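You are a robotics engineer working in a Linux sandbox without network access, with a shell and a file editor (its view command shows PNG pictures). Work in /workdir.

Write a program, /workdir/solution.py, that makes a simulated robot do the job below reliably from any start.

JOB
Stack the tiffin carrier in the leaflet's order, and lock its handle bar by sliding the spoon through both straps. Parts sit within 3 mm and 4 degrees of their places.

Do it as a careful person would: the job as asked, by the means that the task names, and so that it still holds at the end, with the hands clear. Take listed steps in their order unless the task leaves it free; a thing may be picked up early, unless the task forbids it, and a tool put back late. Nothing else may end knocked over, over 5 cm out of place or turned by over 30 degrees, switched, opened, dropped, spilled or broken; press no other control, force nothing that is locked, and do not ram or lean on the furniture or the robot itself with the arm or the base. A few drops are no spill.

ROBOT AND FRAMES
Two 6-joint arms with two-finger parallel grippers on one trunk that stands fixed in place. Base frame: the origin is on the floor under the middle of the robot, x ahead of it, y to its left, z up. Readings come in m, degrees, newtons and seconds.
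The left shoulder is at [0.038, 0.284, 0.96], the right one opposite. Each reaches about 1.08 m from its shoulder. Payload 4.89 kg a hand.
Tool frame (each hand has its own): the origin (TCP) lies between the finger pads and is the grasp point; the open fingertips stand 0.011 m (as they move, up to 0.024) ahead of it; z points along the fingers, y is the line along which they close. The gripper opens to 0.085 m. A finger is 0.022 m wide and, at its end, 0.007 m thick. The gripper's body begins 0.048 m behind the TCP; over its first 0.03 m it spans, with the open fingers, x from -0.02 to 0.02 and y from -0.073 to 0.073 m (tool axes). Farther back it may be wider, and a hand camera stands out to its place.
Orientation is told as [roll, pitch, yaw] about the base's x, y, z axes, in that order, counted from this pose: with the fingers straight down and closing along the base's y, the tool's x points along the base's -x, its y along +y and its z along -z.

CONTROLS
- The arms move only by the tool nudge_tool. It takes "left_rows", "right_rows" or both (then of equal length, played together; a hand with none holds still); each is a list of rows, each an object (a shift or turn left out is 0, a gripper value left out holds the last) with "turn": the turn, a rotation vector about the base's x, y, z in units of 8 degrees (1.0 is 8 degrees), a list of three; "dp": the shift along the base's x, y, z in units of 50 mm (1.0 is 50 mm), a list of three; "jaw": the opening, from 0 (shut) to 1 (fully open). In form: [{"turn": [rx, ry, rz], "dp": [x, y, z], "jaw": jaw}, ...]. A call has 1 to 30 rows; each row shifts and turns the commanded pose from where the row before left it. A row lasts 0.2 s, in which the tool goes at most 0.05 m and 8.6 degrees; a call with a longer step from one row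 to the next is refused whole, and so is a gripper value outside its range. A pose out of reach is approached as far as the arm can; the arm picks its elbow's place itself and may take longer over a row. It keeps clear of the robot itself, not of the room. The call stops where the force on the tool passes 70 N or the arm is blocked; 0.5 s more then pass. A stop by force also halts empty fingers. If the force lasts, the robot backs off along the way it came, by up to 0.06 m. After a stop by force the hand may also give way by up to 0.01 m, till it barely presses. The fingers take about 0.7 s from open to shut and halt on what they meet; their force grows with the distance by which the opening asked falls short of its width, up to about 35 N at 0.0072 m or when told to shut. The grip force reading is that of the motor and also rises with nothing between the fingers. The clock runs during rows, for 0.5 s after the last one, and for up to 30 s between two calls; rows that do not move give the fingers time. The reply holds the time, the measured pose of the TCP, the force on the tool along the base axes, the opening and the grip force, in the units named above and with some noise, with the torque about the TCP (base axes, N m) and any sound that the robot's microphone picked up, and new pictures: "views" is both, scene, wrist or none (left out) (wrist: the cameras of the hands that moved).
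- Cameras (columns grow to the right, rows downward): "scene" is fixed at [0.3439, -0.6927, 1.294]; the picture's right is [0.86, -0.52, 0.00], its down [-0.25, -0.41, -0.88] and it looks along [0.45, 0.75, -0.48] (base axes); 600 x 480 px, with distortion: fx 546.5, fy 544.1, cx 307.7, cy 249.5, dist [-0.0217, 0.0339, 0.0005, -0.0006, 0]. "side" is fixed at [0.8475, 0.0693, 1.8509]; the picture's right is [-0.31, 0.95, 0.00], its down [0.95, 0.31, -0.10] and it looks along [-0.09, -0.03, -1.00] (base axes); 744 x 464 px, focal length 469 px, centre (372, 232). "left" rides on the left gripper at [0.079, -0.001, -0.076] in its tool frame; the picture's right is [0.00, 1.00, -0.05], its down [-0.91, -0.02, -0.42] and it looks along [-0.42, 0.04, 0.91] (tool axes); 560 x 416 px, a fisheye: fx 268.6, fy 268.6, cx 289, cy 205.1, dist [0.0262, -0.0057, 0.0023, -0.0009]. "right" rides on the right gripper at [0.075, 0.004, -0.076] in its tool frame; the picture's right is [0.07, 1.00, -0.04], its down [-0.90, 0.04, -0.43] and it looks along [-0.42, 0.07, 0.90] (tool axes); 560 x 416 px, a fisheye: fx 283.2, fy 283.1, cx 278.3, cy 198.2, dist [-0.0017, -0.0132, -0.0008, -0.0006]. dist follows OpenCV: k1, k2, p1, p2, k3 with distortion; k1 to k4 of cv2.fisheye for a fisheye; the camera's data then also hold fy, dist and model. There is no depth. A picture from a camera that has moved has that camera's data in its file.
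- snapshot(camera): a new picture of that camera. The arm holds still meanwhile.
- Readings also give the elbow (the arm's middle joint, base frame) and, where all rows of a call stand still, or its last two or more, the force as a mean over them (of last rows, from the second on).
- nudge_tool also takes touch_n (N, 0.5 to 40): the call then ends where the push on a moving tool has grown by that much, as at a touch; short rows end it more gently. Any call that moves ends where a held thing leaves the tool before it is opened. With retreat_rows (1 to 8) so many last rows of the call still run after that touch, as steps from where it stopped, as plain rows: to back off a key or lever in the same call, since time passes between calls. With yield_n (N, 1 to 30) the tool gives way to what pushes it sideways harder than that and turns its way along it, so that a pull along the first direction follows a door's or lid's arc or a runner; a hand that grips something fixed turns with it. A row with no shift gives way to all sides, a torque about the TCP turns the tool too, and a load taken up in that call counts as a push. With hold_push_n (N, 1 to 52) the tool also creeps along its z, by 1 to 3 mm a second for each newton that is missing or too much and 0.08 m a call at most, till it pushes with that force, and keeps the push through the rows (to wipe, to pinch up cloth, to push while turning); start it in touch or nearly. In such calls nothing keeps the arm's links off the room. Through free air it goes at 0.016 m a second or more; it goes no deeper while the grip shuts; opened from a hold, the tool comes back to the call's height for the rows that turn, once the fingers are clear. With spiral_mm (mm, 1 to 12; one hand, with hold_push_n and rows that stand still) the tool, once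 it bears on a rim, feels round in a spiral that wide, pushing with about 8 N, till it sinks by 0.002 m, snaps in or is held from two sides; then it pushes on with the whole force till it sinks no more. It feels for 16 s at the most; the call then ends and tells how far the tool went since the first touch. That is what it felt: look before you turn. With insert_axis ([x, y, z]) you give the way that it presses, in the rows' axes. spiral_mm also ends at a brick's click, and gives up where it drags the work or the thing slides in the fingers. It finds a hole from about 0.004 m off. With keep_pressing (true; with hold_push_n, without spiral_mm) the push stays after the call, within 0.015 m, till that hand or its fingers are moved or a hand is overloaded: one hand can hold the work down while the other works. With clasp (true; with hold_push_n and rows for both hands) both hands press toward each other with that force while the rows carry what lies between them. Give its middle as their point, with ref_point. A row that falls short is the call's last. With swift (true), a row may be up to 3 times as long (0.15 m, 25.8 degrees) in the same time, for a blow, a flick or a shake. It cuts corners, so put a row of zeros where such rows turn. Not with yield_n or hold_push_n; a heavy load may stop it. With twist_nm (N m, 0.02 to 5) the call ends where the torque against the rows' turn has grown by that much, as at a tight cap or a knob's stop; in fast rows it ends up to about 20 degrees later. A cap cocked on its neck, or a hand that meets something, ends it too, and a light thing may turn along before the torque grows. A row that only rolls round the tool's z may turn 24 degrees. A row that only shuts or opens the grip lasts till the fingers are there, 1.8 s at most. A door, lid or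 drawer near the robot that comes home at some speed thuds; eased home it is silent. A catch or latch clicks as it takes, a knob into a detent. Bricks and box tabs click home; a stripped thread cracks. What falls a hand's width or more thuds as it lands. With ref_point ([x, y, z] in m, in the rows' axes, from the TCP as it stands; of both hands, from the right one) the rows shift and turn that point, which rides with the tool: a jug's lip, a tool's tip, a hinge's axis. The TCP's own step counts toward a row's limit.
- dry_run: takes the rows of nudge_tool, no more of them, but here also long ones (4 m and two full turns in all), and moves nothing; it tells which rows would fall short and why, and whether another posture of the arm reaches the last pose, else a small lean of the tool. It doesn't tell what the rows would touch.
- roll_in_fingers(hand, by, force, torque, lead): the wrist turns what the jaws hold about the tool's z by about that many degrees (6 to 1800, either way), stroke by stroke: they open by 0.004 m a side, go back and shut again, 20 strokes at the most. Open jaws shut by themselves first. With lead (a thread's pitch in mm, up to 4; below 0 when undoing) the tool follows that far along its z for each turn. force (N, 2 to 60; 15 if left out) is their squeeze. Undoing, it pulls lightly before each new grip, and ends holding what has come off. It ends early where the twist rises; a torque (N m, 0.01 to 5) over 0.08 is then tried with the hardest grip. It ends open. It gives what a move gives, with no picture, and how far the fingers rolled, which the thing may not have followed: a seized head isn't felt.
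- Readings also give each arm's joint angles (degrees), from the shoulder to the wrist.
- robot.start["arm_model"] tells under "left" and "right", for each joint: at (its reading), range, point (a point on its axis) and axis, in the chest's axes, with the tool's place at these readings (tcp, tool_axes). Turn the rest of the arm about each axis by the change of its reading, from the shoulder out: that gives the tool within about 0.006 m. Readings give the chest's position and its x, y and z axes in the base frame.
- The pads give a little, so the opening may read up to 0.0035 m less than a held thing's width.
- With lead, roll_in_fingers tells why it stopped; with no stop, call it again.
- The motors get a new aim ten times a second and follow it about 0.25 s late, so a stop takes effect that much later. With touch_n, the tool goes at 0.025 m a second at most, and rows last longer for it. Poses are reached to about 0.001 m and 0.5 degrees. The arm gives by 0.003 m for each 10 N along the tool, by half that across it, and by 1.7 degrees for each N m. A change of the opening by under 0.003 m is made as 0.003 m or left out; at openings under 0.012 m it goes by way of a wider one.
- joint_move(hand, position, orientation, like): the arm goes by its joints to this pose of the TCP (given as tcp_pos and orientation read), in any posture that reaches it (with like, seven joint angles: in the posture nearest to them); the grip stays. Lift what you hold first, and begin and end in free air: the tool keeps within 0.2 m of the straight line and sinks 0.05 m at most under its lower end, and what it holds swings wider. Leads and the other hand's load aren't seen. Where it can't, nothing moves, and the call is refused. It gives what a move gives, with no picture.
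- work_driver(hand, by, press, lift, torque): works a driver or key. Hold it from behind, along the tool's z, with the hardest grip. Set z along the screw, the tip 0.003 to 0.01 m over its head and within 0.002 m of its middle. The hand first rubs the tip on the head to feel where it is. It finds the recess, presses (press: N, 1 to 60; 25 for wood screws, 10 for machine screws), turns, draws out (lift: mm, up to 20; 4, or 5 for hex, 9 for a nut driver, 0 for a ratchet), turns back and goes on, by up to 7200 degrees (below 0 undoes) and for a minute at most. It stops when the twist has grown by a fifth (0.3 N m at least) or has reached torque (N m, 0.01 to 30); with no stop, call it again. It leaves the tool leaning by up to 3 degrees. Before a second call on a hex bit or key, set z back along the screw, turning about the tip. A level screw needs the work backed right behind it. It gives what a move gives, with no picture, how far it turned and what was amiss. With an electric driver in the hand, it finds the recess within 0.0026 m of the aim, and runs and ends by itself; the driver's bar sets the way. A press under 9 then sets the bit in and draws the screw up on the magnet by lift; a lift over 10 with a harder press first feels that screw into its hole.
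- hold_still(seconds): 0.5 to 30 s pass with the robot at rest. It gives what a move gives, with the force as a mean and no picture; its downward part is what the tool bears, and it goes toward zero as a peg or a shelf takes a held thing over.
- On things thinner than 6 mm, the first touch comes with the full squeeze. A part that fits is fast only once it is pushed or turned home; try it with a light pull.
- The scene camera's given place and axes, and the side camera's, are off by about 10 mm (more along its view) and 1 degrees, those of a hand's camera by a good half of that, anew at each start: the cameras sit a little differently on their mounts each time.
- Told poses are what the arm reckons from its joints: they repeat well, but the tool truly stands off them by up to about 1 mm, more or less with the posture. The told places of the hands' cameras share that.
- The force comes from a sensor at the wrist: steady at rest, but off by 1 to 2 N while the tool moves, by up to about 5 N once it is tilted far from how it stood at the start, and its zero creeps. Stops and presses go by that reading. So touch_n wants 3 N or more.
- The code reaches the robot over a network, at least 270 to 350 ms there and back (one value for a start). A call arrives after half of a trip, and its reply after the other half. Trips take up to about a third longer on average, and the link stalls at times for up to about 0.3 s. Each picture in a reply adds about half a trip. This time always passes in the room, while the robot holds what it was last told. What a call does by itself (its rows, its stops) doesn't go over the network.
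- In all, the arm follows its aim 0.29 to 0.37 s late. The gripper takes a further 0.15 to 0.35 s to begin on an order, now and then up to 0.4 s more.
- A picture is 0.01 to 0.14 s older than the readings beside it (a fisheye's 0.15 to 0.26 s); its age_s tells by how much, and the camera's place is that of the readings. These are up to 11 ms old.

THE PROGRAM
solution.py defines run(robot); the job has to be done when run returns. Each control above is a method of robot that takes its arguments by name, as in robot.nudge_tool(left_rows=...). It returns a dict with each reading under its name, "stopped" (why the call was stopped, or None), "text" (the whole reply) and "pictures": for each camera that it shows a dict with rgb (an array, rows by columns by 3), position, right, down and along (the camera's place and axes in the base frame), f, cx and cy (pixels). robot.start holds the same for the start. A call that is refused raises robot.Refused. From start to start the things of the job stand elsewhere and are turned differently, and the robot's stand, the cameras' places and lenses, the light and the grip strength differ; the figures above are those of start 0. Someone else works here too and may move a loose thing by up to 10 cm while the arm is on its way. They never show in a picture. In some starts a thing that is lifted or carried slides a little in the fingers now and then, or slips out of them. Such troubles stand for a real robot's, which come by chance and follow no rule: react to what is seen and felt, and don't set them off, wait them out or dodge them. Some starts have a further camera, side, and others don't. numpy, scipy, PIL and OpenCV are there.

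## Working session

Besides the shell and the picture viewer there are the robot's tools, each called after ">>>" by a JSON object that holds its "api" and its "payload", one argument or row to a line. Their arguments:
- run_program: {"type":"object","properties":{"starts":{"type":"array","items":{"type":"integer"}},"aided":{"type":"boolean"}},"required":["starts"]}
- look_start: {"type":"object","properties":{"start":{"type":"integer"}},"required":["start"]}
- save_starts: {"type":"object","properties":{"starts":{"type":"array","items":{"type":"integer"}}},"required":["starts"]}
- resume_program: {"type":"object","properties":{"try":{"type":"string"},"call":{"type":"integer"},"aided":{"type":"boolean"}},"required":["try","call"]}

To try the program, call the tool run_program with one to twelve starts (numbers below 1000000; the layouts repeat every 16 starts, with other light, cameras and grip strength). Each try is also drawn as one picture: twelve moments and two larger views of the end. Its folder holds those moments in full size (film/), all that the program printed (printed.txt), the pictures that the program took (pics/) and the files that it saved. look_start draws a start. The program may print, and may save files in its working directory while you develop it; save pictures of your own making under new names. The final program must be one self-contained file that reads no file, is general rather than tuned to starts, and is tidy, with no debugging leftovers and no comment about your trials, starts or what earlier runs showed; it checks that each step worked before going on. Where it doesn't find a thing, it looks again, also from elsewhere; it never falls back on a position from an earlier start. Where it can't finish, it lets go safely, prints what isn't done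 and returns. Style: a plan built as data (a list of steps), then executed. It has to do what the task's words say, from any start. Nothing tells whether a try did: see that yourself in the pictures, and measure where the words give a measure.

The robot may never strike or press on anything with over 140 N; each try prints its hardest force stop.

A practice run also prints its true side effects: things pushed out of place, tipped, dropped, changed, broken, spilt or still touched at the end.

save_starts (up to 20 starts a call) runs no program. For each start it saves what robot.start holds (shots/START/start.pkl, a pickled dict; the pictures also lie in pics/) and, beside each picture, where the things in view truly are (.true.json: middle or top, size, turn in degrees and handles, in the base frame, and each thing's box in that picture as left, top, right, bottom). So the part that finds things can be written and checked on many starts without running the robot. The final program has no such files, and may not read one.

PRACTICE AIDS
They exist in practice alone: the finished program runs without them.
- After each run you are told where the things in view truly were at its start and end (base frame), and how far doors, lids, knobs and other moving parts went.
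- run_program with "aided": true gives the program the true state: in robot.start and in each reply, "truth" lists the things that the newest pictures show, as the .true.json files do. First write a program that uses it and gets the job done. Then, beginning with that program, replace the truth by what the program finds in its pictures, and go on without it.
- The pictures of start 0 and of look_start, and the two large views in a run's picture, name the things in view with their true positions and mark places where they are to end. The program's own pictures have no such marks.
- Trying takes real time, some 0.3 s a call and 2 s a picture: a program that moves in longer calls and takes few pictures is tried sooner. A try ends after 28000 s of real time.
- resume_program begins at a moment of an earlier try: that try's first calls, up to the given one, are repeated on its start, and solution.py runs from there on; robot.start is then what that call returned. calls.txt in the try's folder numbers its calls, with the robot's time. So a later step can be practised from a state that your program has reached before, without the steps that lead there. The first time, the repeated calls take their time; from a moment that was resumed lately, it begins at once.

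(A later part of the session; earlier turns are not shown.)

```bash
cd /workdir && cat src/j_job.py
```

```text
# ---------------------------------------------------------------- handling

SURVEY = ((0.60, 0.36, 1.14, 0, 0), (0.78, 0.52, 1.12, -80, 0), (0.74, 0.30, 1.12, 0, -22),
          (0.77, 0.18, 1.12, -80, 0), (0.76, 0.14, 1.12, 70, 0), (0.70, 0.12, 1.10, 0, 30))


class Hands:
    """Looking, taking, carrying and setting down."""

    def __init__(self, robot):
        self.arms = [Arm(robot, hand) for hand in HANDS]
        self.scene = Scene([arm.camera for arm in self.arms])
        self.planner = None

    @property
    def frame(self):
        return self.scene.all(FRAME)[0]

    @property
    def spoon(self):
        return self.scene.all(SPOON)[0]

    def other(self, arm):
        return self.arms[self.arms.index(arm) - 1]

    def nearest(self, part):
        return min(self.arms, key=lambda arm: length(part.pose.p - arm.base))

    def travel(self, arm, goal, gap=FULL_GAP):
        if arm.load:
            arm.follow(self.planner.route(arm, goal, arm.gap), step=0.025, degrees=6)
        elif self.planner:
            arm.follow(self.planner.route(arm, goal, gap), gap=gap)
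        else:
            arm.move(goal, gap=gap)

    def park(self, *arms):
        for arm in arms:
            if length(arm.aim.p - arm.rest.p) > 0.01:
                self.travel(arm, arm.rest)

    def look_from(self, arm, poses, gap=FULL_GAP):
        """A view from the first of these tool poses that has room."""
        distances = self.planner.gauge(arm, gap)
        for pose in poses:
            if distances(arm.through(pose)).min() > 0.012:
                self.travel(arm, pose, gap)
                return arm.look()
        raise Trouble(f"the {arm.hand} arm has no room to look")

    def overview(self, round_):
        """Views of the whole table, in each round from other places. SURVEY: the camera's x, y, z, yaw and lean."""
        self.park(*self.arms)
        shift = ((0, 0, 0), (-0.03, 0.06, 0), (-0.05, -0.04, 0.02))[round_ % 3]
        views = []
        for arm in self.arms:
            for *place, yaw, lean in SURVEY:
                arm.move(arm.with_eye_at(np.add(place, shift) * [1, arm.side, 1], yaw * arm.side, lean))
                views.append(arm.look())
            self.park(arm)
        return views

    def close_views(self, arm):
        """Views of round parts from near by, with the hand turned one way and the other."""
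        views = []
        for shapes, yaws in (((TIER, DIVIDER), (70, 40, 10)), ((DIVIDER, TIER), (-90, -60, -30))):
            parts = [part for shape in shapes for part in self.scene.all(shape) if part.pose.p[1] * arm.side > -0.2]
            views.append(self.look_from(arm, [
                Pose(part.pose(UP * (part.shape.height + rise)) - heading(yaw * arm.side) * 0.03,
                     tool_axes(yaw * arm.side))
                for rise in (0.07, 0.12, 0.22) for yaw in yaws for part in parts] + [arm.rest]))
        self.park(arm)
        return views

    def locate(self, part, view):
        """Measures a resting part again."""
        spread = (4, 4, 0.4 * (part.shape is SPOON), 0, 0, 3 * bool(part.shape.period))
        motion, support = self.scene.match([part], [view], spread)
        if support < 0.5:
            raise Trouble(f"the {part.label} is not where it was")
        part.pose = motion * part.pose

    def check_hold(self, arm, view):
        """Measures how the load lies in the fingers."""
        part = arm.load
        tips = arm.pose * Pose(UP * (tip_reach(arm.gap) - 0.005))
        motion, support = self.scene.match([part], [view], PLAY_IN_FINGERS[part.shape], tips, tries=120)
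        if support < 0.4:
            raise Trouble(f"the {part.label} does not lie in the fingers as it should")
        part.pose = motion * part.pose
        arm.hold = arm.pose.inverse() * part.pose

    def take(self, part, arm, grip, spin):
        """Grips a part where it lies."""
        self.park(self.other(arm))
        part.pose = part.pose * spin
        self.travel(arm, self.planner.hover(part, grip), grip.ready)
        self.locate(part, arm.look())
        arm.move(self.planner.hover(part, grip), step=0.01)
        arm.grip = grip
        height = arm.lower((part.pose * grip.tool).raised(grip.stretch), grip.feel, force=3.5)
        if part.shape is SPOON and height > 0.003:
            part.snags.append(arm.pose.p)
        if not -0.003 < height < 0.0045:
            raise Trouble(f"the fingers do not find the {part.label} at its height")
        if grip.feel or abs(grip.stretch) > 0.001:
            arm.move(arm.aim.raised(0.0003 - grip.stretch), gap=grip.width)
        arm.open_to(grip.tight)
        if abs(arm.gap - grip.width) > min(0.004, 0.6 * grip.width):
            raise Trouble(f"the fingers missed the {part.label}")
        arm.load, arm.hold = part, grip.tool.inverse()

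    def lift(self, arm):
        arm.move(arm.aim.raised(max(self.scene.table + 0.06 - arm.load.pose.p[2], 0.02)), step=0.01)

    def let_go(self, arm):
        """Undoes the grip and draws the fingers out upward. Where they close to let go, they lengthen and must rise."""
        grip, arm.grip, arm.load = arm.grip, None, None
        if grip.stretch > 0:
            for gap in ((grip.width + grip.ready) / 2, grip.ready):
                arm.move(arm.aim.raised(grip.stretch), gap=gap)
        arm.open_to(grip.ready)
        arm.move(arm.aim.at_height(max(arm.aim.p[2] + 0.042, self.scene.table + 0.09)), step=0.012)

    def set_down(self, arm, pose):
        """Takes the load to a pose on the table, skimming it if the lane is free."""
        part = arm.load
        if part.pose.p[2] < self.scene.table + 0.005 and self.planner.lane_is_free(part, pose):
            arm.move(arm.aim.raised(0.005), step=0.003)
            arm.move((pose * arm.hold.inverse()).raised(0.005), step=0.015, degrees=5)
        else:
            self.lift(arm)
            self.travel(arm, (pose * arm.hold.inverse()).raised(0.06))
        arm.lower(pose * arm.hold.inverse(), 0.004)
        self.let_go(arm)
        part.pose = pose

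    def relocate(self, part, poses):
        """Takes a part to the first of these poses that can be reached."""
        self.uncover(part)
        for pose in poses:
            choice = self.planner.choose(part, dict.fromkeys(self.arms, [pose.raised(0.06), pose]), blind=True)
            if choice:
                arm, grip, taking, putting = choice
                self.take(part, arm, grip, taking)
                self.set_down(arm, pose * putting)
                return self.locate(part, arm.look())
        raise Trouble(f"the {part.label} is out of reach")

    def free_poses(self, part, arm, away_from):
        """Poses for a part on free places, first those in an arm's easy reach, with the spoon's bowl toward it."""
        handy = bearing(arm.base - part.pose.p) + np.array([0, 40, -40, 80, -80]) if part.shape is SPOON else []
        for arms in ([arm], []):
            places = self.planner.places(arms, 0.1)
            places = places[np.linalg.norm(places - away_from, axis=1) > 0.085 + part.shape.radius]
            for axes in map(about_z, [*handy, part.pose.yaw]):
                free = places[~self.planner.crowding(part, places, axes).any(0)]
                near = sorted(free, key=lambda place: length(place - part.pose.p))
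                poses = [Pose(place, axes).raised(part.shape.lifts[-1]) for place in near[:60:4] + near[60::60]]
                yield from sorted(poses, key=lambda pose: not self.planner.lane_is_free(part, pose))

    def set_aside(self, part, away_from):
        self.relocate(part, self.free_poses(part, self.nearest(part), away_from))

    def uncover(self, part):
        """Lays the spoon aside if it lies across this part."""
        spoon = self.spoon
        if self.planner.crowding(spoon, [spoon.pose.p], spoon.pose.R, 0.003)[self.scene.parts.index(part)].any():
            self.set_aside(spoon, self.frame.pose.p)

    def empty_hands(self):
        """Sets down what the hands hold, and takes them out from between things."""
        for arm in self.arms:
            if arm.load:
                distances = self.planner.gauge(arm, arm.gap, ignore=[arm.load])
                for pose in self.free_poses(arm.load, arm, self.frame.pose.p):
                    ease, spin = self.planner.best_spin(arm, distances, arm.load.shape, arm.hold.inverse(),
                                                        [pose.raised(0.06), pose])
                    if ease > 0:
                        self.park(self.other(arm))
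                        self.set_down(arm, pose * spin)
                        break
                else:
                    raise Trouble(f"there is no free place for the {arm.load.label}")
            elif arm.grip:
                self.let_go(arm)


# ---------------------------------------------------------------- the job's steps

SEAT_SEARCH = (0.0, 0.0, 0.0013, -0.0013, 0.0023, -0.0023)
SLOT_SEARCH = (0.0, 0.002, -0.002, 0.0038, -0.0038)
SPOON_GATE, SPOON_PASSES = 0.17, ((0.144, 0.132), (0.045, 0.033))


class Job(Hands):
    def __init__(self, robot):
        super().__init__(robot)
        self.views, self.rounds = [], itertools.count()
        self.tiers, self.pile, self.current = [], [], None

    def survey(self):
        """Calibrates the cameras, finds the parts and reads the leaflet."""
        self.views += self.overview(next(self.rounds))
        scene = self.scene
        scene.calibrate(self.views, scene.calibrate_roughly(self.views))
        scene.take_stock(self.views)
        leaflet = Leaflet(self.views, scene.table)
        self.tiers = leaflet.order(self.views, scene)
        self.planner = Planner(self.arms, scene, leaflet)
        close = [view for arm in self.arms for view in self.close_views(arm)]
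        scene.calibrate(self.views + close, scene.all(TIER) + scene.all(DIVIDER))

    def stand_frame(self):
        """Stands the frame where both arms can work above it, a strap toward each."""
        frame, planner = self.frame, self.planner
        places = planner.places(self.arms, 0.26)
        distance = np.linalg.norm(places - frame.pose.p, axis=1)
        if distance.min() > 0.008 or abs(wrap(frame.pose.yaw - 90, 180)) > 10:
            crowding, tight = (planner.crowding(frame, places, frame.pose.R, margin) for margin in (0.014, 0.03))
            barred = np.array([not planner.lane_is_free(frame, Pose(place, frame.pose.R)) for place in places])
            inland = np.array([min(planner.inland(place), 0.09) for place in places])
            cost = crowding.sum(0) + 0.1 * tight.sum(0) + 0.3 * barred + distance - 4 * inland
            best = cost.argmin()
            for part in itertools.compress(self.scene.parts, crowding[:, best]):
                self.set_aside(part, places[best])
            self.relocate(frame, [Pose(places[best], about_z(90))])
        self.pile = [frame]
        self.follow_pile(self.view_pile(self.nearest(frame)))

    def shift_pile(self, motion):
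        for part in self.pile:
            part.pose = motion * part.pose

    def seat(self, part):
        """Where a part belongs that comes next on the pile."""
        if part.shape is SPOON:
            return self.spoon_pose(self.spoon_arm(), SPOON_HOME)
        return self.frame.pose.raised(self.scene.scale * sum(ABOVE_LAST[each.shape] for each in [*self.pile[1:], part]))

    def is_at_pile(self, part):
        return length(flat(part.pose.p - self.frame.pose.p)) < 0.07 and part.pose.p[2] > self.pile[-1].pose.p[2]

    def view_pile(self, arm):
        self.park(self.other(arm))
        top = self.frame.pose.p + UP * (STRAP_TOP * self.scene.scale + 0.06)
        return self.look_from(arm, [Pose(top - heading(0) * back, tool_axes(0, lean))
                                    for back, lean in ((0.025, 0), (0.05, 0), (0.08, 10), (0.11, 20), (0.16, 30))])

    def follow_pile(self, view, doubt=1):
        """Measures where the frame stands. Little of it shows behind both the pile and a load."""
        spread = np.multiply((2.5, 2.5, 0, 0, 0, 1), doubt)
        motion, support = self.scene.match([self.frame], [view], spread, tries=10 * doubt ** 2)
        if support < (0.35 if self.pile[1:] and any(arm.load for arm in self.arms) else 0.47):
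            raise Trouble("the frame is not where it was")
        self.shift_pile(motion)

    def way_in(self, part):
        """Poses of a part outside the straps, above its seat and in it."""
        seat = self.seat(part)
        front = 0.085 * min(seat.R[:, 1], -seat.R[:, 1], key=lambda way: way[0])
        over_straps = self.frame.pose.raised(STRAP_TOP * self.scene.scale + 0.014)
        if part.shape is TIER:
            above = seat.at_height(max(seat.p[2] + 0.02, self.scene.table + 0.06))
            return [above.shifted(front), above, seat]
        if part.shape is BAR:
            return [over_straps.shifted(front), over_straps, seat]
        return [over_straps, seat.raised(0.014), seat]

    def fetch(self, part, ways):
        """Grips a part so that it can follow ways[arm]; if need be it is first brought nearer."""
        self.uncover(part)
        ignore = self.pile[1:][-1:]
        choice = self.planner.choose(part, ways, ignore)
        if not choice and not self.is_at_pile(part):
            self.set_aside(part, self.frame.pose.p)
            choice = self.planner.choose(part, ways, ignore)
        if not choice:
            raise Trouble(f"no grip brings the {part.label} to its place")
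        arm, grip, taking, putting = choice
        self.take(part, arm, grip, taking)
        return arm, putting

    def insert(self, arm, spin):
        """Leads the load into its seat. If it meets something, it is measured again and comes a little aside."""
        part, aside = arm.load, 0.0

        def tool(stage):
            return self.way_in(part)[stage] * Pose([aside, 0, 0]) * spin * arm.hold.inverse()

        def pressed_home():
            for force in SEATING_FORCES[part.shape]:
                height = arm.lower(tool(2), 0.004 + force / 1500, force, creep=0.024 if part.shape is BAR else 0.004)
                if not 0.0025 < height < 0.006:
                    break
            return height < (0.008 if part.shape is BAR else 0.003)

        self.travel(arm, tool(0))
        for aside in SEAT_SEARCH:
            view = arm.look()
            self.check_hold(arm, view)
            self.follow_pile(view)
            arm.settle(tool(0))
            if not arm.move(tool(1), step=0.005, touch=3.5):
                if part.shape is not BAR:
                    self.check_hold(arm, arm.look())
                arm.settle(tool(1))
                if pressed_home():
                    return
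                arm.move(tool(1), step=0.005)
            arm.move(tool(0), step=0.01)
        raise Trouble(f"the {part.label} does not go into its seat")

    def is_seated(self, part, arm):
        """Measures a part that lies on the pile. It counts as lying askew only where that fits much better."""
        view = self.view_pile(arm)
        self.follow_pile(view)
        seat = part.pose = self.seat(part)
        turns = bool(part.shape.period)
        motion, support = self.scene.match([part], [view], (2, 2, 1.5, 1.5, 1.5, turns), tries=24)
        askew, rival = self.scene.match([part], [view], (6, 6, 5, 10, 10, 3 * turns), tries=200)
        if rival - 0.15 > support:
            motion, support = askew, rival - 0.15
        part.pose = motion * seat
        off = part.pose.p - seat.p
        if support < 0.4 or off[2] < -0.003:
            raise Trouble(f"the {part.label} is not in its seat")
        return length(flat(off)) < 0.0026 and off[2] < 0.0025 and part.pose.angle_to(seat) < 3.2

    def stack(self, shape):
        """Puts the next part of this shape on the pile."""
        loose = self.tiers if shape is TIER else sorted(
            self.scene.all(shape), key=lambda part: length(flat(part.pose.p - self.frame.pose.p)))
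        part = self.current = next(part for part in loose if part not in self.pile)
        arm, tries = self.nearest(self.frame), itertools.count()
        while not (self.is_at_pile(part) and self.is_seated(part, arm)):
            if next(tries) == 3:
                raise Trouble(f"the {part.label} does not sit straight")
            arm, spin = self.fetch(part, dict.fromkeys(self.arms, self.way_in(part)))
            self.lift(arm)
            self.check_hold(arm, arm.look())
            self.insert(arm, spin)
            self.let_go(arm)
            part.pose = self.seat(part)
        part.pose = Pose(part.pose.p, about_z(part.pose.yaw)).at_height(self.seat(part).p[2])
        self.pile.append(part)

    def spoon_arm(self):
        """The arm on the side of the spoon's bowl."""
        return self.arms[int(self.spoon.pose.R[1, 0] < 0)]

    def spoon_pose(self, arm, out, rises=(0.0, 0.0)):
        """The spoon in line with both slots, its bowl toward an arm and its middle that far from the frame's.

        rises: how far above its middle it passes the near slot and the far one.
        """
        frame = self.frame.pose
        if frame.R[1, 0] * arm.side < 0:
            frame = frame * Pose(R=about_z(180))
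        slope = turn([0, (rises[1] - rises[0]) / (2 * STRAP_X), 0])
        slots = frame * Pose(UP * (SLOT_Z * self.scene.scale + np.mean(rises)), slope)
        return slots * Pose([out * self.scene.scale, 0, 0])

    def measure_spoon(self):
        """Looks from above how far the middle of the spoon, which lies in the straps, is from the frame's."""
        spoon, arm = self.spoon, self.spoon_arm()
        view = self.view_pile(arm)
        self.follow_pile(view)
        middle = self.spoon_pose(arm, 0.0).raised(-SPOON_PLAY)
        spoon.pose = middle * Pose([0.03, 0, 0])
        motion, support = self.scene.match([spoon], [view], (15, 1, 0, 0, 0, 0.5), middle, tries=40)
        if support < 0.55:
            raise Trouble("the spoon does not lie in the straps")
        spoon.pose = motion * spoon.pose
        return middle.inverse()(spoon.pose.p)[0] / spoon.scale

    def watch(self, helper):
        """A view from the front, set to the height of the lid and the bar, and whether these have stayed in place."""
        view = helper.look()
        motion, support = self.scene.match(self.pile[-2:], [view], (4, 0, 1, 0, 0, 0), self.frame.pose, tries=16)
        if support < 0.3:
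            raise Trouble("the carrier is not where it was")
        self.shift_pile(Pose(flat(motion.p)))
        view.tool = view.tool.raised(-motion.p[2])
        return view, length(flat(motion.p)) < 0.0025

    def is_upside_down(self, arm):
        """Looks edge on at the held spoon's bowl, and once more from elsewhere unless it plainly bulges downward."""
        spoon, helper = arm.load, self.other(arm)
        self.check_length(arm)
        bowl = spoon.pose([BOWL_X * spoon.scale, 0, 0])

        def support(view, way):
            def profile(shift):
                return [(view, BOWL_PROFILE.placed(spoon.pose * Pose(shift) * way, spoon.scale), None, 0)]

            shifts = box_points([-0.002, 0.002], [0], np.arange(-0.006, 0.0061, 0.0015))
            return max(Fit(profile, (0.004, 0, 0.005), 4, shift).support for shift in shifts)

        for yaws in np.array([(20, 35, 5), (42, 0, 30)]) * arm.side:
            view = self.look_from(helper, [helper.with_eye_at(bowl - away * heading(yaw), yaw, 40)
                                           for away in (0.22, 0.26) for yaw in yaws])
            if support(view, OVERTURNED) < 0.9 * support(view, Pose()):
                return False
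        return True

    def turn_over(self, giver):
        """Passes the spoon to the other hand, which takes it from its underside and lays it down."""
        spoon, taker = giver.load, self.other(giver)
        self.park(taker)
        pose, grip = self.planner.meeting(giver, taker)
        self.travel(giver, pose)
        tool = spoon.pose * OVERTURNED * grip.tool
        self.travel(taker, tool * BACK_OFF, grip.ready)
        taker.move(tool, step=0.005, touch=6.0)
        taker.open_to(0.0)
        if abs(taker.gap - grip.width) < 0.003:
            taker.load, taker.hold, taker.grip = spoon, grip.tool.inverse(), grip
            giver.load = giver.grip = None
            spoon.pose *= OVERTURNED
        empty = giver if taker.load else taker
        empty.open_to(grip.ready)
        empty.move(empty.aim * BACK_OFF, step=0.01)
        self.empty_hands()

    def check_length(self, arm):
        """Measures how far the held spoon has slid lengthwise."""
        spoon = arm.load
        motion, support = self.scene.match([spoon], [arm.look()], (15, 0.5, 2, 0, 0, 0), spoon.pose, tries=120)
        if support < 0.4:
            raise Trouble("the spoon does not lie in the fingers as it should")
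        spoon.pose *= Pose([motion.p @ spoon.pose.R[:, 0], 0, 0])
        arm.hold = arm.pose.inverse() * spoon.pose
        if arm.grip.tool.p[0] - arm.hold.inverse().p[0] > 0.008:
            raise Trouble("too little of the spoon stands out of the fingers")

    def slide_spoon(self, arm):
        """Slides the held spoon in while the other hand watches. A tip that pushes the carrier tries another height."""
        helper, rises = self.other(arm), np.zeros(2)

        def tool(out):
            return self.spoon_pose(arm, out, rises) * arm.hold.inverse()

        def passes(before, after):
            arm.move(tool(before), step=0.004, touch=5.0)
            self.check_length(arm)
            self.watch(helper)
            arm.settle(tool(before))
            touched = arm.move(tool(after), step=0.002, touch=5.0)
            if self.watch(helper)[1] and not touched:
                return True
            arm.move(arm.aim.shifted(tool(before).p - tool(after).p), step=0.001)
            self.watch(helper)
            return False

        for _ in range(2):
            self.check_length(arm)
            self.check_hold(arm, self.watch(helper)[0])
            arm.settle(tool(SPOON_GATE))
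        for slot, stops in enumerate(SPOON_PASSES):
            for rise in rises[slot] + SLOT_SEARCH:
                rises[slot:] = rise
                if passes(*stops):
                    break
            else:
                raise Trouble("the spoon does not find the slot")

    def thread_spoon(self):
        """Takes the spoon and leaves it with its tip through both slots."""
        spoon = self.current = self.spoon
        inside, through = self.is_at_pile(spoon), SPOON_PASSES[-1][-1]
        if inside and self.measure_spoon() < through + 0.0035:
            return
        arm = self.spoon_arm() if inside else self.nearest(spoon)
        helper = self.other(arm)
        self.follow_pile(self.view_pile(arm))
        gate, target = self.spoon_pose(arm, SPOON_GATE), self.spoon_pose(arm, through)
        self.fetch(spoon, {arm: [gate, target.shifted(target.R[:, 0] * 0.005)]})
        if inside:
            arm.move(gate * arm.hold.inverse(), step=0.004)
        else:
            self.lift(arm)
            self.travel(arm, gate * arm.hold.inverse())
        if self.is_upside_down(arm):
            self.turn_over(arm)
            raise Trouble("the spoon was upside down and had to be turned over first")
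        yaw = target.yaw - 80 * arm.side
        self.travel(helper, helper.with_eye_at(target.p - 0.22 * heading(yaw) + 0.155 * UP, yaw, 33), 0.0)
        try:
            self.slide_spoon(arm)
        except Trouble:
            if arm.load:
                arm.move(arm.aim.shifted(flat(gate.p - spoon.pose.p)), step=0.003)
            raise
        self.let_go(arm)
        if self.measure_spoon() > through + 0.0035:
            raise Trouble("the spoon's tip is not through the far strap")

    def push_spoon_home(self):
        """Pushes the spoon's end with shut fingers, each time a little further, until it lies as in the leaflet."""
        if not self.is_at_pile(self.spoon):
            self.thread_spoon()
        arm, ends = self.spoon_arm(), []
        while abs(off := self.measure_spoon() - SPOON_HOME) > 0.0013:
            if len(ends) == 5:
                raise Trouble("the spoon does not come to its place")
            end = np.sign(off)
            at_end = Pose([end * (SPOON_END * self.spoon.scale + 0.011), 0, tip_reach(0) - 0.01], tool_axes(180))
            start, finish = (self.spoon_pose(arm, SPOON_HOME + end * out) * at_end
                             for out in (abs(off) + 0.006, -0.0008 * ends.count(end)))
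            ends.append(end)
            self.travel(arm, start.raised(0.04), 0.0)
            if arm.lower(start, 0.0) < 0.003:
                arm.settle(start)
                arm.move(finish, step=0.002, touch=3.5)
                arm.move(start, step=0.01)
            arm.move(start.raised(0.05), step=0.01)

    def withdraw(self):
        self.park(*self.arms)

    def find_pile(self, views):
        """Looks for the pile where it stood, then wherever the views seem to show its top part."""
        top, stood = self.pile[-1], self.pile[-1].pose
        seen = self.scene.candidates(top.shape, views, [stood.p[2] - self.scene.table])
        for pose in [stood] + [part.pose for _, part in seen]:
            turned = about_z(wrap(pose.yaw - stood.yaw, 180) if top.shape.period else 0)
            motion = Pose(pose.p, turned) * Pose(-stood.p)
            self.shift_pile(motion)
            try:
                return self.follow_pile(self.view_pile(self.nearest(top)), doubt=3)
            except Trouble:
                self.shift_pile(motion.inverse())
        raise Trouble("the frame is not to be found")

    def recover(self):
        """Empties the hands and looks where everything is now. The part in work may have stayed on the pile."""
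        if not self.planner:
            return
        self.empty_hands()
        views = self.overview(next(self.rounds))
        if self.pile:
            self.find_pile(views)
        try:
            self.scene.take_stock(views, self.pile)
        except Trouble:
            if not self.current:
                raise
            self.scene.take_stock(views, self.pile + [self.current])
            self.current.pose = self.seat(self.current)
        else:
            if len(self.pile) == 1:
                self.stand_frame()


PLAN = [
    ("find the parts and read the leaflet", Job.survey),
    ("stand the frame within reach", Job.stand_frame),
    ("stack the first tier", Job.stack, TIER),
    ("stack the first divider plate", Job.stack, DIVIDER),
    ("stack the second tier", Job.stack, TIER),
    ("stack the second divider plate", Job.stack, DIVIDER),
    ("stack the third tier", Job.stack, TIER),
    ("stack the third divider plate", Job.stack, DIVIDER),
    ("stack the fourth tier", Job.stack, TIER),
    ("put on the lid", Job.stack, LID),
    ("put the handle bar over the straps", Job.stack, BAR),
    ("slide the spoon through both straps", Job.thread_spoon),
    ("push the spoon home", Job.push_spoon_home),
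    ("take the hands clear", Job.withdraw),
]
ATTEMPTS = 6


def run(robot):
    job = Job(robot)

    def works(name, action, *arguments):
        try:
            action(job, *arguments)
            return True
        except (Trouble, robot.Refused, ValueError) as trouble:
            print(f"Could not {name}: {trouble}.")
            return False

    def gets_done(step):
        return any((attempt == 0 or works("look everything over again", Job.recover)) and works(*step)
                   for attempt in range(ATTEMPTS))

    undone = list(itertools.dropwhile(gets_done, PLAN))
    if undone:
        works("empty the hands", Job.empty_hands)
        if works(*undone[-1]):
            undone.pop()
    if undone:
        print("Not done: " + "; ".join(name for name, *_ in undone) + ".")
    else:
        print("The tiffin carrier is stacked and locked.")
```

View /workdir/runs/035_start2000/film.png

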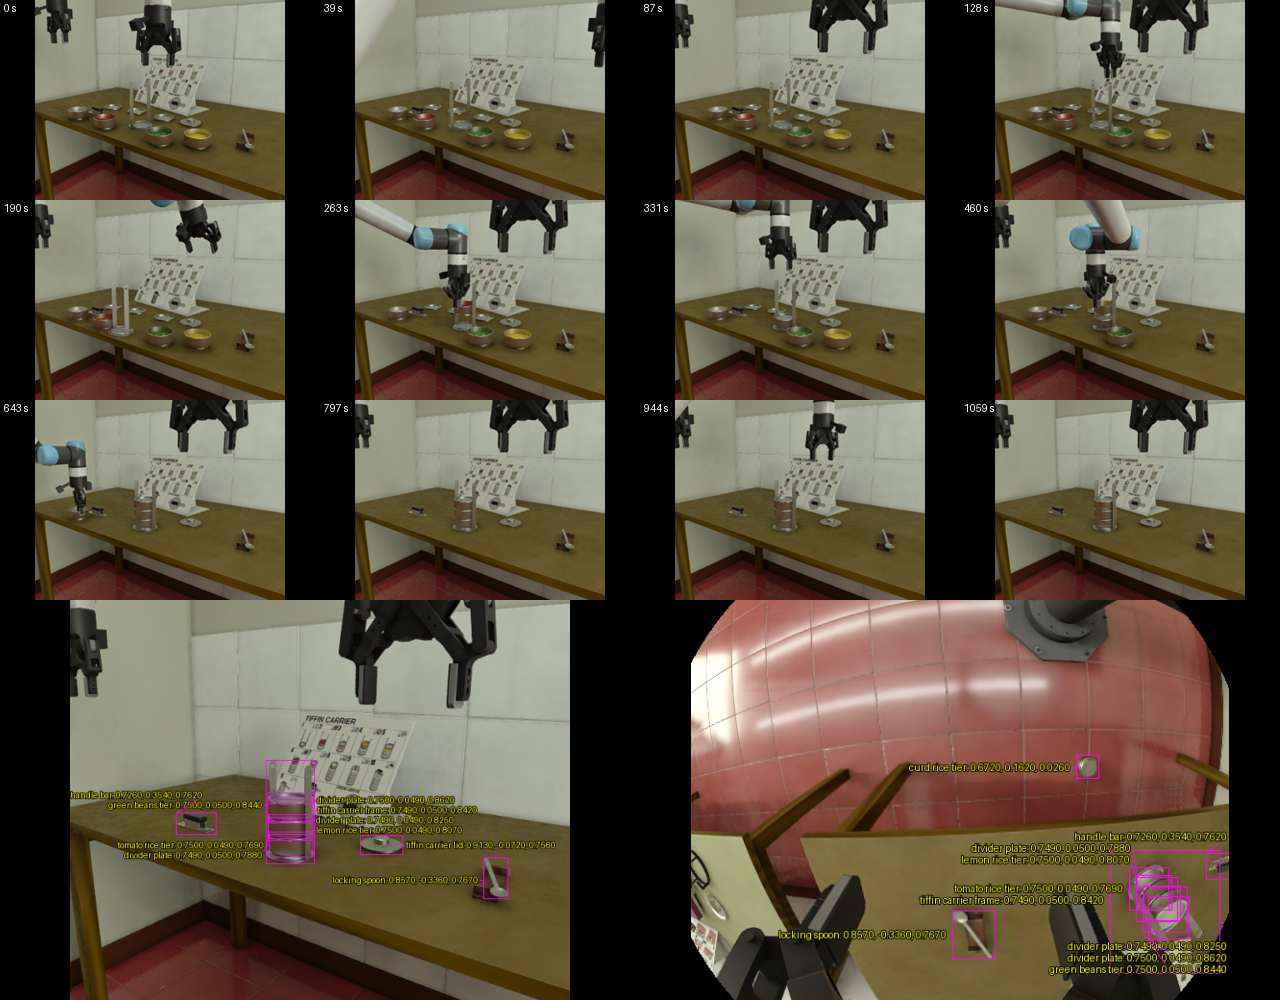

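```bash
cd /workdir && cat src/d_arm.py src/i_planner.py src/e_parts.py
```

```text
# ---------------------------------------------------------------- arms

class Trouble(Exception):
    """A step did not work."""


def gripper_balls(gap):
    """Balls (x, y, z, radius) that fill the gripper and its camera, in the tool frame."""
    half, tip = gap / 2, tip_reach(gap)
    balls = [(0, 0, z, 0.042) for z in (-0.088, -0.115, -0.145, -0.175)]
    balls += [(0.088, 0, -0.094, 0.028), (0.058, 0, -0.112, 0.02), (-0.04, 0, -0.11, 0.021), (-0.04, 0, -0.135, 0.021)]
    for side, x in itertools.product((-1, 1), (-1, 1)):
        balls += [(x * 0.006, side * (half + 0.004), tip - back, 0.006) for back in (0.005, 0.014)]
        balls += [(x * 0.005, side * (half + 0.007), tip - 0.027, 0.009)]
        balls += [(x * 0.006, side * (half + 0.017), tip - 0.048, 0.015)]
        balls += [(x * 0.005, side * (0.032 + half / 2), z, 0.019) for z in (-0.045, -0.068)]
    return np.array(balls)


class Arm:
    """One arm with its gripper and camera. Paths are lists of (x, y, z, swing x, swing y, yaw).

    load is the part in the hand, hold its pose in the tool frame and grip the way it was taken.
    """

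    UPPER, LOWER, SIDEWAYS, WRIST, HAND = 0.425, 0.392, 0.134, 0.1, 0.242
    STRETCH, ROLL = 0.805, np.radians(170)

    def __init__(self, robot, hand):
        self.robot, self.hand = robot, hand
        self.side = 1 if hand == "left" else -1
        self.reading = robot.start
        self.base = np.add(robot.start["chest position"], robot.start["arm_model"][hand]["point"][0])
        self.aim, self.rest = self.pose, Pose([0.48, 0.36 * self.side, 1.08], tool_axes(0))
        self.load = self.hold = self.grip = None
        self.camera = Camera(self.picture(), self.pose)

    @property
    def pose(self):
        angles = Rotation.from_euler("xyz", self.reading[self.hand + "_orientation"], degrees=True)
        return Pose(self.reading[self.hand + "_tcp_pos"], angles.as_matrix() @ FINGERS_DOWN)

    @property
    def gap(self):
        return self.reading[self.hand + "_finger_gap"]

    def picture(self):
        return self.robot.snapshot(camera=self.hand)["pictures"][self.hand]

    def look(self):
        return View(self.picture(), self.camera, self.gap)

    def with_eye_at(self, place, yaw, lean):
        """The tool's pose that brings its camera to a place."""
        axes = tool_axes(yaw, lean)
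        return Pose(place - axes @ self.camera.mount.p, axes)

    def station(self, pose):
        """A pose as a path's point, its yaw counted so that the wrist never passes its stop."""
        axis = np.cross(-UP, pose.R[:, 2])
        swing = axis / max(length(axis), 1e-9) * np.arctan2(length(axis), -pose.R[2, 2])
        ahead = bearing(pose.p - self.base) + 9 * self.side
        yaw = ahead + wrap(bearing(-turn(-swing) @ pose.R[:, 0]) - ahead)
        return np.array([*pose.p, *swing[:2], np.radians(yaw)])

    @staticmethod
    def trace(path, step, degrees):
        """Places and axes of the tool along a path, its start included."""
        stations = [path[0]]
        for a, b in zip(path, path[1:]):
            angle = np.degrees(length(b[3:5] - a[3:5]) + abs(b[5] - a[5]))
            count = int(np.ceil(max(length(b[:3] - a[:3]) / step, angle / degrees, 1)))
            stations += list(np.linspace(a, b, count + 1)[1:])
        stations = np.array(stations)
        axes = Rotation.from_rotvec(stations[:, 3:] * [1, 1, 0]) * Rotation.from_rotvec(stations[:, 3:] * UP)
        return stations[:, :3], axes.as_matrix() @ FINGERS_DOWN

    def body(self, places, axes, carried):
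        """For each tool pose: balls along the arm and what it carries, their radii, and the reach to spare."""
        knuckle = places - self.HAND * axes[:, :, 2]
        out = knuckle - self.base
        lead = np.arcsin(np.clip(self.SIDEWAYS / np.hypot(out[:, 0], out[:, 1]), -1, 1))
        angle = np.arctan2(out[:, 1], out[:, 0]) + self.side * lead
        across = np.column_stack([-np.sin(angle), np.cos(angle), 0 * angle])
        stem = np.cross(axes[:, :, 2], across)
        slant = np.linalg.norm(stem, axis=1)
        stem /= slant[:, None] + 1e-9
        outer = self.side * across
        bend = knuckle - self.WRIST * stem
        wrist = bend + self.SIDEWAYS * outer
        span = np.linalg.norm(wrist - self.base, axis=1)[:, None]
        chord = (wrist - self.base) / span
        foot = (span ** 2 + self.UPPER ** 2 - self.LOWER ** 2) / (2 * span)
        elbow = self.base + foot * chord + np.sqrt(np.maximum(self.UPPER ** 2 - foot ** 2, 0)) * np.cross(chord, across)
        links = [(elbow, wrist, 12, 0.065), (wrist + 0.035 * outer, bend, 5, 0.062),
                 (bend - 0.03 * stem, knuckle, 4, 0.056),
                 (knuckle - 0.025 * axes[:, :, 2], knuckle + 0.045 * axes[:, :, 2], 3, 0.05)]
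        centres = [np.linspace(a, b, count, axis=1) for a, b, count, _ in links]
        centres = np.concatenate(centres + [carried[:, :3] @ axes.transpose(0, 2, 1) + places[:, None]], 1)
        radii = np.concatenate([np.full(count, radius) for *_, count, radius in links] + [carried[:, 3]])
        free = (-(stem * axes[:, :, 0]).sum(1) > np.cos(self.ROLL)) & (slant > 0.4)
        return centres, radii, np.where(free, self.STRETCH - span[:, 0], -1.0)

    def play(self, rows, **options):
        self.reading = self.robot.nudge_tool(**{self.hand + "_rows": rows}, **options)
        stopped = self.reading["stopped"]
        if self.load:
            self.load.pose = self.pose * self.hold
            if "left the tool" in (stopped or "") or self.gap < self.grip.width / 2:
                part, self.load, self.aim = self.load, None, self.pose
                raise Trouble(f"the {part.label} slipped out of the fingers")
        return stopped

    def follow(self, path, step=0.04, degrees=8.0, gap=None, touch=None):
        """Moves along a path that starts at the aim. Returns whether a touch of that many newtons ended it."""
        poses = [Pose(p, R) for p, R in zip(*self.trace(path, step, degrees))]
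        changes = [a.change_to(b) for a, b in zip(poses, poses[1:])]
        rows = [{"dp": (c[:3] / 0.05).tolist(), "turn": (np.degrees(c[3:]) / 8).tolist()} for c in changes]
        if gap is not None:
            rows[0]["jaw"] = float(np.clip(gap / FULL_GAP, 0, 1))
        rows.append({"dp": [0.0, 0.0, 0.0]})
        options = {} if touch is None else {"touch_n": touch}
        stopped = None
        while rows and not stopped:
            stopped, rows = self.play(rows[:30], **options), rows[30:]
        short = length(self.pose.p - poses[-1].p) > 0.006 or self.pose.angle_to(poses[-1]) > 3
        self.aim = self.pose if stopped or short else poses[-1].towards(self.pose, 0.5)
        if stopped and touch:
            return True
        if short:
            raise Trouble(f"the {self.hand} arm stopped short")
        return False

    def through(self, *poses):
        return [self.station(pose) for pose in poses]

    def move(self, *goals, **manner):
        """Moves in straight lines."""
        return self.follow(self.through(self.aim, *goals), **manner)

    def settle(self, goal):
        """Moves a short way, and on until the readings agree with the goal."""
        for _ in range(3):
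            self.move(goal, step=0.01, degrees=3)
            if length(self.pose.p - goal.p) < 0.0005:
                break

    def lower(self, goal, beyond, force=3.0, creep=0.004):
        """Feels its way down, creeping near the goal. Returns how far above it that ends.

        The sensor errs in motion, so an early touch counts only when it comes again.
        """
        for _ in range(2):
            rises = np.arange(min(creep, self.aim.p[2] - goal.p[2]), -beyond, -0.001)
            self.move(*map(goal.raised, [*rises, -beyond]), step=0.005, touch=force)
            height = self.pose.p[2] - goal.p[2]
            if height < 0.0025:
                break
        return height

    def open_to(self, gap):
        self.play([{"jaw": float(np.clip(gap / FULL_GAP, 0, 1))}])


# ---------------------------------------------------------------- finding ways

class Planner:
    """Chooses grips, paths and free places so that the arms and their loads touch nothing."""

    MARGIN = 0.015

    def __init__(self, arms, scene, leaflet):
        self.arms, self.scene, self.leaflet = arms, scene, leaflet.solid()
        self.low_things = Solid(Pose([0.95, 0, scene.table]), [0.5, 1.0, TIER.height * scene.scale])
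        self.spoon_rest = scene.all(SPOON)[0].pose.p
        self.ground = cv2.convexHull(np.float32([part.pose.p[:2] for part in scene.parts]))
        self.random = np.random.default_rng(0)

    def inland(self, place):
        """How far a place lies inside the area where the parts were found, which is surely table."""
        return cv2.pointPolygonTest(self.ground, (float(place[0]), float(place[1])), True)

    def gauge(self, arm, gap, load=None, hold=None, ignore=(), now=False):
        """A function that gives, along a path, the distances to all obstacles and last the reach to spare.

        now: for travel at this moment, with the other arm where it is and not where it rests.
        """
        balls = gripper_balls(gap)
        if load:
            skin = np.vstack([solid.skin() for solid in Part(load.shape, hold, load.scale).solids()])
            balls = np.vstack([balls, np.column_stack([skin, np.zeros(len(skin))])])
        solids = [solid for part in self.scene.parts if part is not load and part not in ignore
                  for solid in part.solids()]
        solids += [self.leaflet, self.low_things] if now else [self.leaflet]
        other = self.arms[self.arms.index(arm) - 1]
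        stand = other.aim if now else other.rest
        (neighbour,), sizes, _ = other.body(stand.p[None], stand.R[None], gripper_balls(other.gap))

        def distances(path):
            centres, radii, spare = arm.body(*arm.trace(path, 0.015, 6), balls)
            columns = [(solid.distance(centres) - radii).min(1) for solid in solids]
            apart = (cdist(centres.reshape(-1, 3), neighbour) - sizes).min(1).reshape(len(spare), -1)
            return np.column_stack(columns + [(apart - radii).min(1) - 0.02, spare])

        return distances

    def route(self, arm, goal, gap):
        """A short path above the things on the table, low with a load. Near its ends it may be as tight as they are."""
        distances = self.gauge(arm, gap, arm.load, arm.hold, now=True)
        ends = np.array(arm.through(arm.aim, goal))
        at_ends = np.array([distances([end])[0] for end in ends]) - 0.0015
        level = max(arm.aim.R[2, 2], goal.R[2, 2]) > -0.3
        wanted = np.append(np.full(at_ends.shape[1] - 1, self.MARGIN * (2 if level else 1)), 0.0)

        def free(*path):
            away = cdist(arm.trace(path, 0.015, 6)[0][:, :2], ends[:, :2])
            return (distances(path) >= np.minimum(wanted, (at_ends + 0.15 * away[..., None]).min(1))).all()

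        def over_table(node):
            return not arm.load or self.inland(Pose(*(x[0] for x in arm.trace([node], 1, 1)))(arm.hold.p)) > -0.02

        if (not arm.load or np.ptp(ends[:, 2]) < 0.02) and free(*ends):
            return list(ends)
        above = [end + [0, 0, rise, 0, 0, 0] for end in ends for rise in (0.03, 0.06, 0.1, 0.15, 0.2)]
        spots = [*np.linspace(*ends[:, :2], 12), *itertools.product(*ends[:, :2].T)]
        steps = [[*spot, z, *ends[1, 3:]] for spot in spots for z in ends[:, 2]]
        for count, may_leave_table in ((250, False), (400, True)):
            share = np.clip(self.random.uniform(-0.5, 1.5, (count, 6)), 0, 1)
            spread = self.random.uniform([-0.15, -0.2, 0, 0, 0, 0], [0.08, 0.2, 0.2, 0, 0, 0], (count, 6))
            spread[::2, 2] = 0
            nodes = np.vstack([above, steps, ends[0] + share * (ends[1] - ends[0]) + spread])
            nodes = np.array([*ends, *(node for node in nodes if (may_leave_table or over_table(node)) and free(node))])
            scaled = nodes * [1, 1, 1, 0.2, 0.2, 0.1]
            height = np.add.outer(nodes[:, 2], nodes[:, 2]) / 2 - nodes[:, 2].min()
            cost = cdist(scaled, scaled) * (1 + 30 * height * bool(arm.load)) + 0.05
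            for _ in range(4 * count):
                onward = csgraph.dijkstra(cost, indices=1, return_predecessors=True)[1]
                path = [0]
                while path[-1] not in (1, -9999):
                    path.append(onward[path[-1]])
                if path[-1] != 1:
                    break
                blocked = [(a, b) for a, b in zip(path, path[1:]) if not free(nodes[a], nodes[b])]
                if not blocked:
                    return list(nodes[np.repeat(path, 2)[1:-1]])
                for a, b in blocked:
                    cost[a, b] = cost[b, a] = 0
        raise Trouble(f"the {arm.hand} arm has no free way")

    @staticmethod
    def ease(arm, distances, poses):
        """A score for a run of tool poses: room, reach and a relaxed wrist. Below 0 it can't be done."""
        path = arm.through(*poses)
        least = distances(path).min(0)
        if least.min() < 0.0005:
            return -1.0
        twist = abs(np.degrees(path[-1][5]) - bearing(poses[-1].p - arm.base))
        return 1 + 10 * min(least[:-1].min(), 0.03) + 5 * min(least[-1], 0.02) - (twist / 360) ** 2

    def best_spin(self, arm, distances, shape, tool, way):
        """Of the turns that leave a shape unchanged, the one with which a tool follows its way best: (ease, turn)."""
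        spins = [Pose(R=about_z(yaw)) for yaw in range(0, 360, shape.period or 15)]
        return max(((self.ease(arm, distances, [pose * spin * tool for pose in way]), spin) for spin in spins),
                   key=lambda option: option[0])

    def choose(self, part, ways, ignore=(), blind=False):
        """The arm, the grip and the turns for taking a part and for leading it along ways[arm], or None."""
        options = []
        for lean in (0, 8, 16, 24, 34):
            for arm, grip in itertools.product(ways, (grip for grip in grips(part, lean) if blind or not grip.blind)):
                distances = self.gauge(arm, max(grip.ready, grip.width), ignore=[part, *ignore])
                rise = self.hover(part, grip).p[2] - (part.pose * grip.tool).p[2]
                way_down = [part.pose.raised(rise), part.pose]
                take, taking = self.best_spin(arm, distances, part.shape, grip.tool, way_down)
                if take > 0:
                    put, putting = self.best_spin(arm, distances, part.shape, grip.tool, ways[arm])
                    if put > 0:
                        options.append((take + put - 0.015 * lean + 0.3 * arm.side * part.pose.p[1],
                                        (arm, grip, taking, putting)))
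        return max(options, key=lambda option: option[0], default=(0, None))[1]

    def meeting(self, giver, taker):
        """Where the spoon can pass to a hand that comes at its underside: the giver's pose and the taker's grip."""
        def well_clear_of_things(distances):
            return lambda path: np.delete(distances(path), -2, axis=1) - 2 * self.MARGIN

        giving = well_clear_of_things(self.gauge(giver, giver.grip.ready, giver.load, giver.hold, now=True))
        taking = well_clear_of_things(self.gauge(taker, TAKE_OVER[0].ready, ignore=[giver.load], now=True))
        for height in (0.16, 0.22, 0.28, 0.34):
            places = box_points(np.arange(0.64, 0.78, 0.04), np.arange(-0.32, 0.33, 0.08), [self.scene.table + height])
            options = []
            for place, yaw, roll in itertools.product(places, (50, 65, 115, 130), range(0, 360, 90)):
                pose = Pose(place, tool_axes(-yaw * giver.side, 90) @ about_z(roll))
                give = self.ease(giver, giving, [giver.rest, pose * BACK_OFF, pose])
                for grip in TAKE_OVER if give > 0 else ():
                    tool = pose * giver.hold * OVERTURNED * grip.tool
                    take = self.ease(taker, taking, [taker.rest, tool * BACK_OFF, tool])
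                    if take > 0:
                        options.append((give + take + 3 * min(self.inland(place), 0.08), (pose, grip)))
            if options:
                return max(options, key=lambda option: option[0])[1]
        raise Trouble("the hands have no room to meet")

    def hover(self, part, grip):
        """The tool's pose above a part, clear of it and of its neighbours."""
        tool = part.pose * grip.tool
        clear = max(part.pose.p[2] + part.shape.height * part.scale, self.scene.table + TIER.height * part.scale)
        return tool.at_height(clear + 0.022 + tip_reach(grip.ready))

    def crowding(self, part, places, axes, margin=0.014):
        """For each of the scene's parts and each place: would this part, with these axes, come too near to it there?"""
        rim = np.vstack([part.shape.rim.points[::4], np.zeros(3)]) * part.scale @ np.swapaxes(axes, -1, -2)
        points = (np.array(places)[:, None] + rim) * [1, 1, 0]
        return np.array([np.min([solid.distance(points + solid.pose.p * UP) for solid in other.solids()], axis=(0, 2))
                         < (margin if other is not part else -1) for other in self.scene.parts])

    def lane_is_free(self, part, goal):
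        change = np.outer(np.linspace(0, 1, 16)[1:], part.pose.change_to(goal))
        axes = Rotation.from_rotvec(change[:, 3:]).as_matrix() @ part.pose.R
        lane = part.pose.p + change[:, :3]
        past_the_rest = cdist(lane, [self.spoon_rest]).min() > 0.065 + part.shape.radius
        return past_the_rest and not self.crowding(part, lane, axes, 0.005).any()

    def places(self, arms, height):
        """Places on the table, away from the spoon's rest, over which these arms can stand upright at that height."""
        grid = box_points(np.arange(0.6, 1.0, 0.01), np.arange(-0.6, 0.6, 0.01), [self.scene.table])
        for arm in arms:
            axes = np.broadcast_to(tool_axes(-45 * arm.side), (len(grid), 3, 3))
            grid = grid[arm.body(grid + UP * height, axes, np.zeros((0, 4)))[2] > 0.012]
        return grid[[self.inland(place) > 0 and length(place - self.spoon_rest) > 0.14 for place in grid]]


# ---------------------------------------------------------------- the carrier's parts
# Sizes are nominal. The survey measures the scale that they all share.

STRAP_X, STRAP_HALF_WIDTH, STRAP_HALF_THICKNESS, STRAP_TOP = 0.0496, 0.0093, 0.0011, 0.1953
SLOT_Z = 0.1829
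SPOON_END, SPOON_NECK, SPOON_HOME, SPOON_PLAY = 0.0875, 0.0405, 0.015, 0.002
BOWL_X, BOWL_HALF_LENGTH = 0.0692, 0.0183


def block(x, y, low, high, middle=0.0):
    return Solid(Pose([middle, 0, (low + high) / 2]), [x, y, (high - low) / 2])


def drum(radius, low, high):
    return Solid(Pose([0, 0, (low + high) / 2]), [radius, radius, (high - low) / 2], cylinder=True)


def strap_edges(eye):
    """The straps' contours as seen from a place in the frame's own axes."""
    edges = []
    for x in (-STRAP_X, STRAP_X):
        near = np.sign(eye[0] - x) * STRAP_HALF_THICKNESS
        for y in (-STRAP_HALF_WIDTH, STRAP_HALF_WIDTH):
            corner = x - near * np.sign(y * (eye[1] - y))
            edges.append(line([corner, y, 0.01], [corner, y, 0.19], 24))
        out, front = np.array([np.sign(x), 0, 0]), np.array([0, np.sign(eye[1]) or 1, 0])
        top, half = np.array([x, 0, STRAP_TOP]), out * STRAP_HALF_THICKNESS
        crest, shoulder = 0.0055 * front, STRAP_HALF_WIDTH * front - 0.0043 * UP
        edges += [line(top + half - crest, top + half + crest, 8, out),
                  line(top - crest - half, top - crest + half, 4, -front)]
        edges += [line(top + side * half + crest, top + side * half + shoulder, 4, side * out) for side in (-1, 1)]
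    return joined(edges)


def bar_edges(eye):
    """The edges across the handle bar that show from above one of its ends: the slot's and the grip's."""
    end = np.sign(eye[0])
    return joined([line([end * x, -0.008, z], [end * x, 0.008, z], 10)
                   for x, z in ((0.0524, 0.0028), (0.0467, 0.0028), (0.0337, 0.0237), (-0.0317, 0.0338))])


def rectangle(x, y, z):
    return polygon([(x, -y), (x, y), (-x, y), (-x, -y), (x, -y)], z)


class Shape:
    """rim: the level edge by which a part is found. marks: further edges that tell it from others.

    period: the turn that leaves it unchanged, 0 if it is round. lifts: heights at which it may lie.
    """

    def __init__(self, name, rim, solids, marks=None, period=0, lifts=(0.0,)):
        self.name, self.rim, self.solids, self.marks, self.period, self.lifts = name, rim, solids, marks, period, lifts
        self.height = max(solid.pose.p[2] + solid.half[2] for solid in solids)
        self.rim_z = rim.points[:, 2].mean()
        self.radius = np.hypot(*rim.points[:, :2].T).max()


TIER = Shape("tier", circle(0.0455, 0.0439), [drum(0.0455, 0, 0.0439)])
DIVIDER = Shape("divider plate", circle(0.0466, 0.0106), [drum(0.0466, 0.008, 0.0106), drum(0.042, 0, 0.008)],
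                marks=circle(0.038, 0.007))
LID = Shape("lid", circle(0.0464, 0.0096), [drum(0.0464, 0, 0.0096), drum(0.015, 0, 0.024)], marks=circle(0.015, 0.024))
FRAME = Shape("frame", circle(0.0509, 0.0029),
              [drum(0.0509, 0, 0.0029), *(block(STRAP_HALF_THICKNESS, STRAP_HALF_WIDTH, 0, STRAP_TOP, x)
                                          for x in (-STRAP_X, STRAP_X))], period=180)
BAR = Shape("handle bar", rectangle(0.06, 0.0162, 0.0028),
            [block(0.06, 0.0162, 0, 0.0028), block(0.028, 0.0105, 0, 0.023), block(0.0335, 0.0115, 0.022, 0.0344)],
            marks=rectangle(0.0335, 0.0115, 0.031), period=180)
SPOON = Shape("spoon", polygon([(0.049, 0.0045), (-0.0805, 0.0045), (-SPOON_END, 0.0018), (-SPOON_END, -0.0018),
                                (-0.0805, -0.0045), (0.049, -0.0045)], 0.0015)
              + oval(BOWL_X, BOWL_HALF_LENGTH, 0.0138, 0.0015)[3:-2],
              [block(0.069, 0.0045, -0.0015, 0.0015, -0.0185), block(0.013, 0.009, -0.005, 0.0, BOWL_X)],
              period=360, lifts=(0.024, 0.004))
BOWL_PROFILE = (oval(BOWL_X, BOWL_HALF_LENGTH, 0.0065, 0)[1:18] + line([0.052, 0, 0], [0.086, 0, 0], 12)).placed(
    Pose(UP * 0.0015, turn([np.pi / 2, 0, 0]))).unsided()
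OVERTURNED = Pose(R=turn([np.pi, 0, 0]))
NEEDED = {TIER: 4, DIVIDER: 3, LID: 1, FRAME: 1, BAR: 1, SPOON: 1}
ABOVE_LAST = {TIER: 0.0025, DIVIDER: 0.035, LID: 0.037, BAR: 0.024}
PLAY_IN_FINGERS = {**dict.fromkeys((TIER, DIVIDER, LID), (3, 1, 5, 2, 3, 0.2)),
                   BAR: (5, 0.25, 5, 0.5, 3, 0.05), SPOON: (1, 0, 4, 0, 3, 0)}
SEATING_FORCES = {TIER: (3, 7), DIVIDER: (3, 10), LID: (20, 45), BAR: (3, 5)}


class Grip:
    """A way to hold a part. tool: the tool's pose in the part's axes, made from the place of the fingertips.

    The openings: ready to come and go, tight as asked for to hold, width as then read.
    feel: how far the fingers go on to find the ground under them. blind: the camera can't check this hold.
    """

    def __init__(self, lean, yaw, tips, ready, width, tight=0.0, feel=0.0, blind=False):
        axes = tool_axes(yaw, lean)
        corner = 0.011 * np.sin(np.radians(lean)) if feel else 0.0
        self.tool = Pose(tips - axes[:, 2] * tip_reach(width), axes).raised(corner)
        self.lean, self.ready, self.width, self.tight, self.feel, self.blind = lean, ready, width, tight, feel, blind
        self.stretch = tip_reach(ready) - tip_reach(width)


def grips(part, lean):
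    """Tiers are pinched by the wall, plates held from inside, the frame by a strap's faces or edges."""
    def at(x, z):
        return np.array([x, 0, z]) * part.scale

    if part.shape is TIER:
        return [Grip(lean, yaw, at(0.0438, 0.031), 0.024, 0.0033) for yaw in (90, -90)]
    if part.shape is DIVIDER:
        inside = 0.078 * part.scale - 0.0097
        return [Grip(lean, 0, at(0, 0.0045), inside - 0.009, inside, tight=inside, feel=0.004)]
    if part.shape is LID:
        return [Grip(lean, 0, at(0, 0.014), 0.056, 0.0337 * part.scale)]
    if part.shape is BAR:
        by_the_ends = [Grip(lean, 90, at(0, 0.022), FULL_GAP, 0.068 * part.scale)] if lean > 20 else []
        return [Grip(lean, 0, at(0, 0.022), 0.047, 0.0248 * part.scale)] + by_the_ends
    if part.shape is SPOON:
        free = [x for x in (SPOON_NECK, -0.06, -0.01)
                if all(length(flat(part.pose(at(x, 0)) - snag)) > 0.02 for snag in part.snags)]
        return [Grip(lean, yaw, at(x, -0.0025), 0.021, 0.0085, feel=0.0015, blind=(x, yaw) != (SPOON_NECK, 180))
                for x in free[:1] for yaw in (180, 0)]
    return ([Grip(lean, yaw, at(STRAP_X, 0.167), 0.026, 0.0026) for yaw in (90, -90)]
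            + [Grip(lean, 180, at(STRAP_X, 0.167), 0.042, 0.018 * part.scale)])


TAKE_OVER = [Grip(0, yaw, np.array([0.0, 0, -0.007]), 0.03, 0.0085, blind=True) for yaw in (0, 180)]
BACK_OFF = Pose(UP * -0.05)
```

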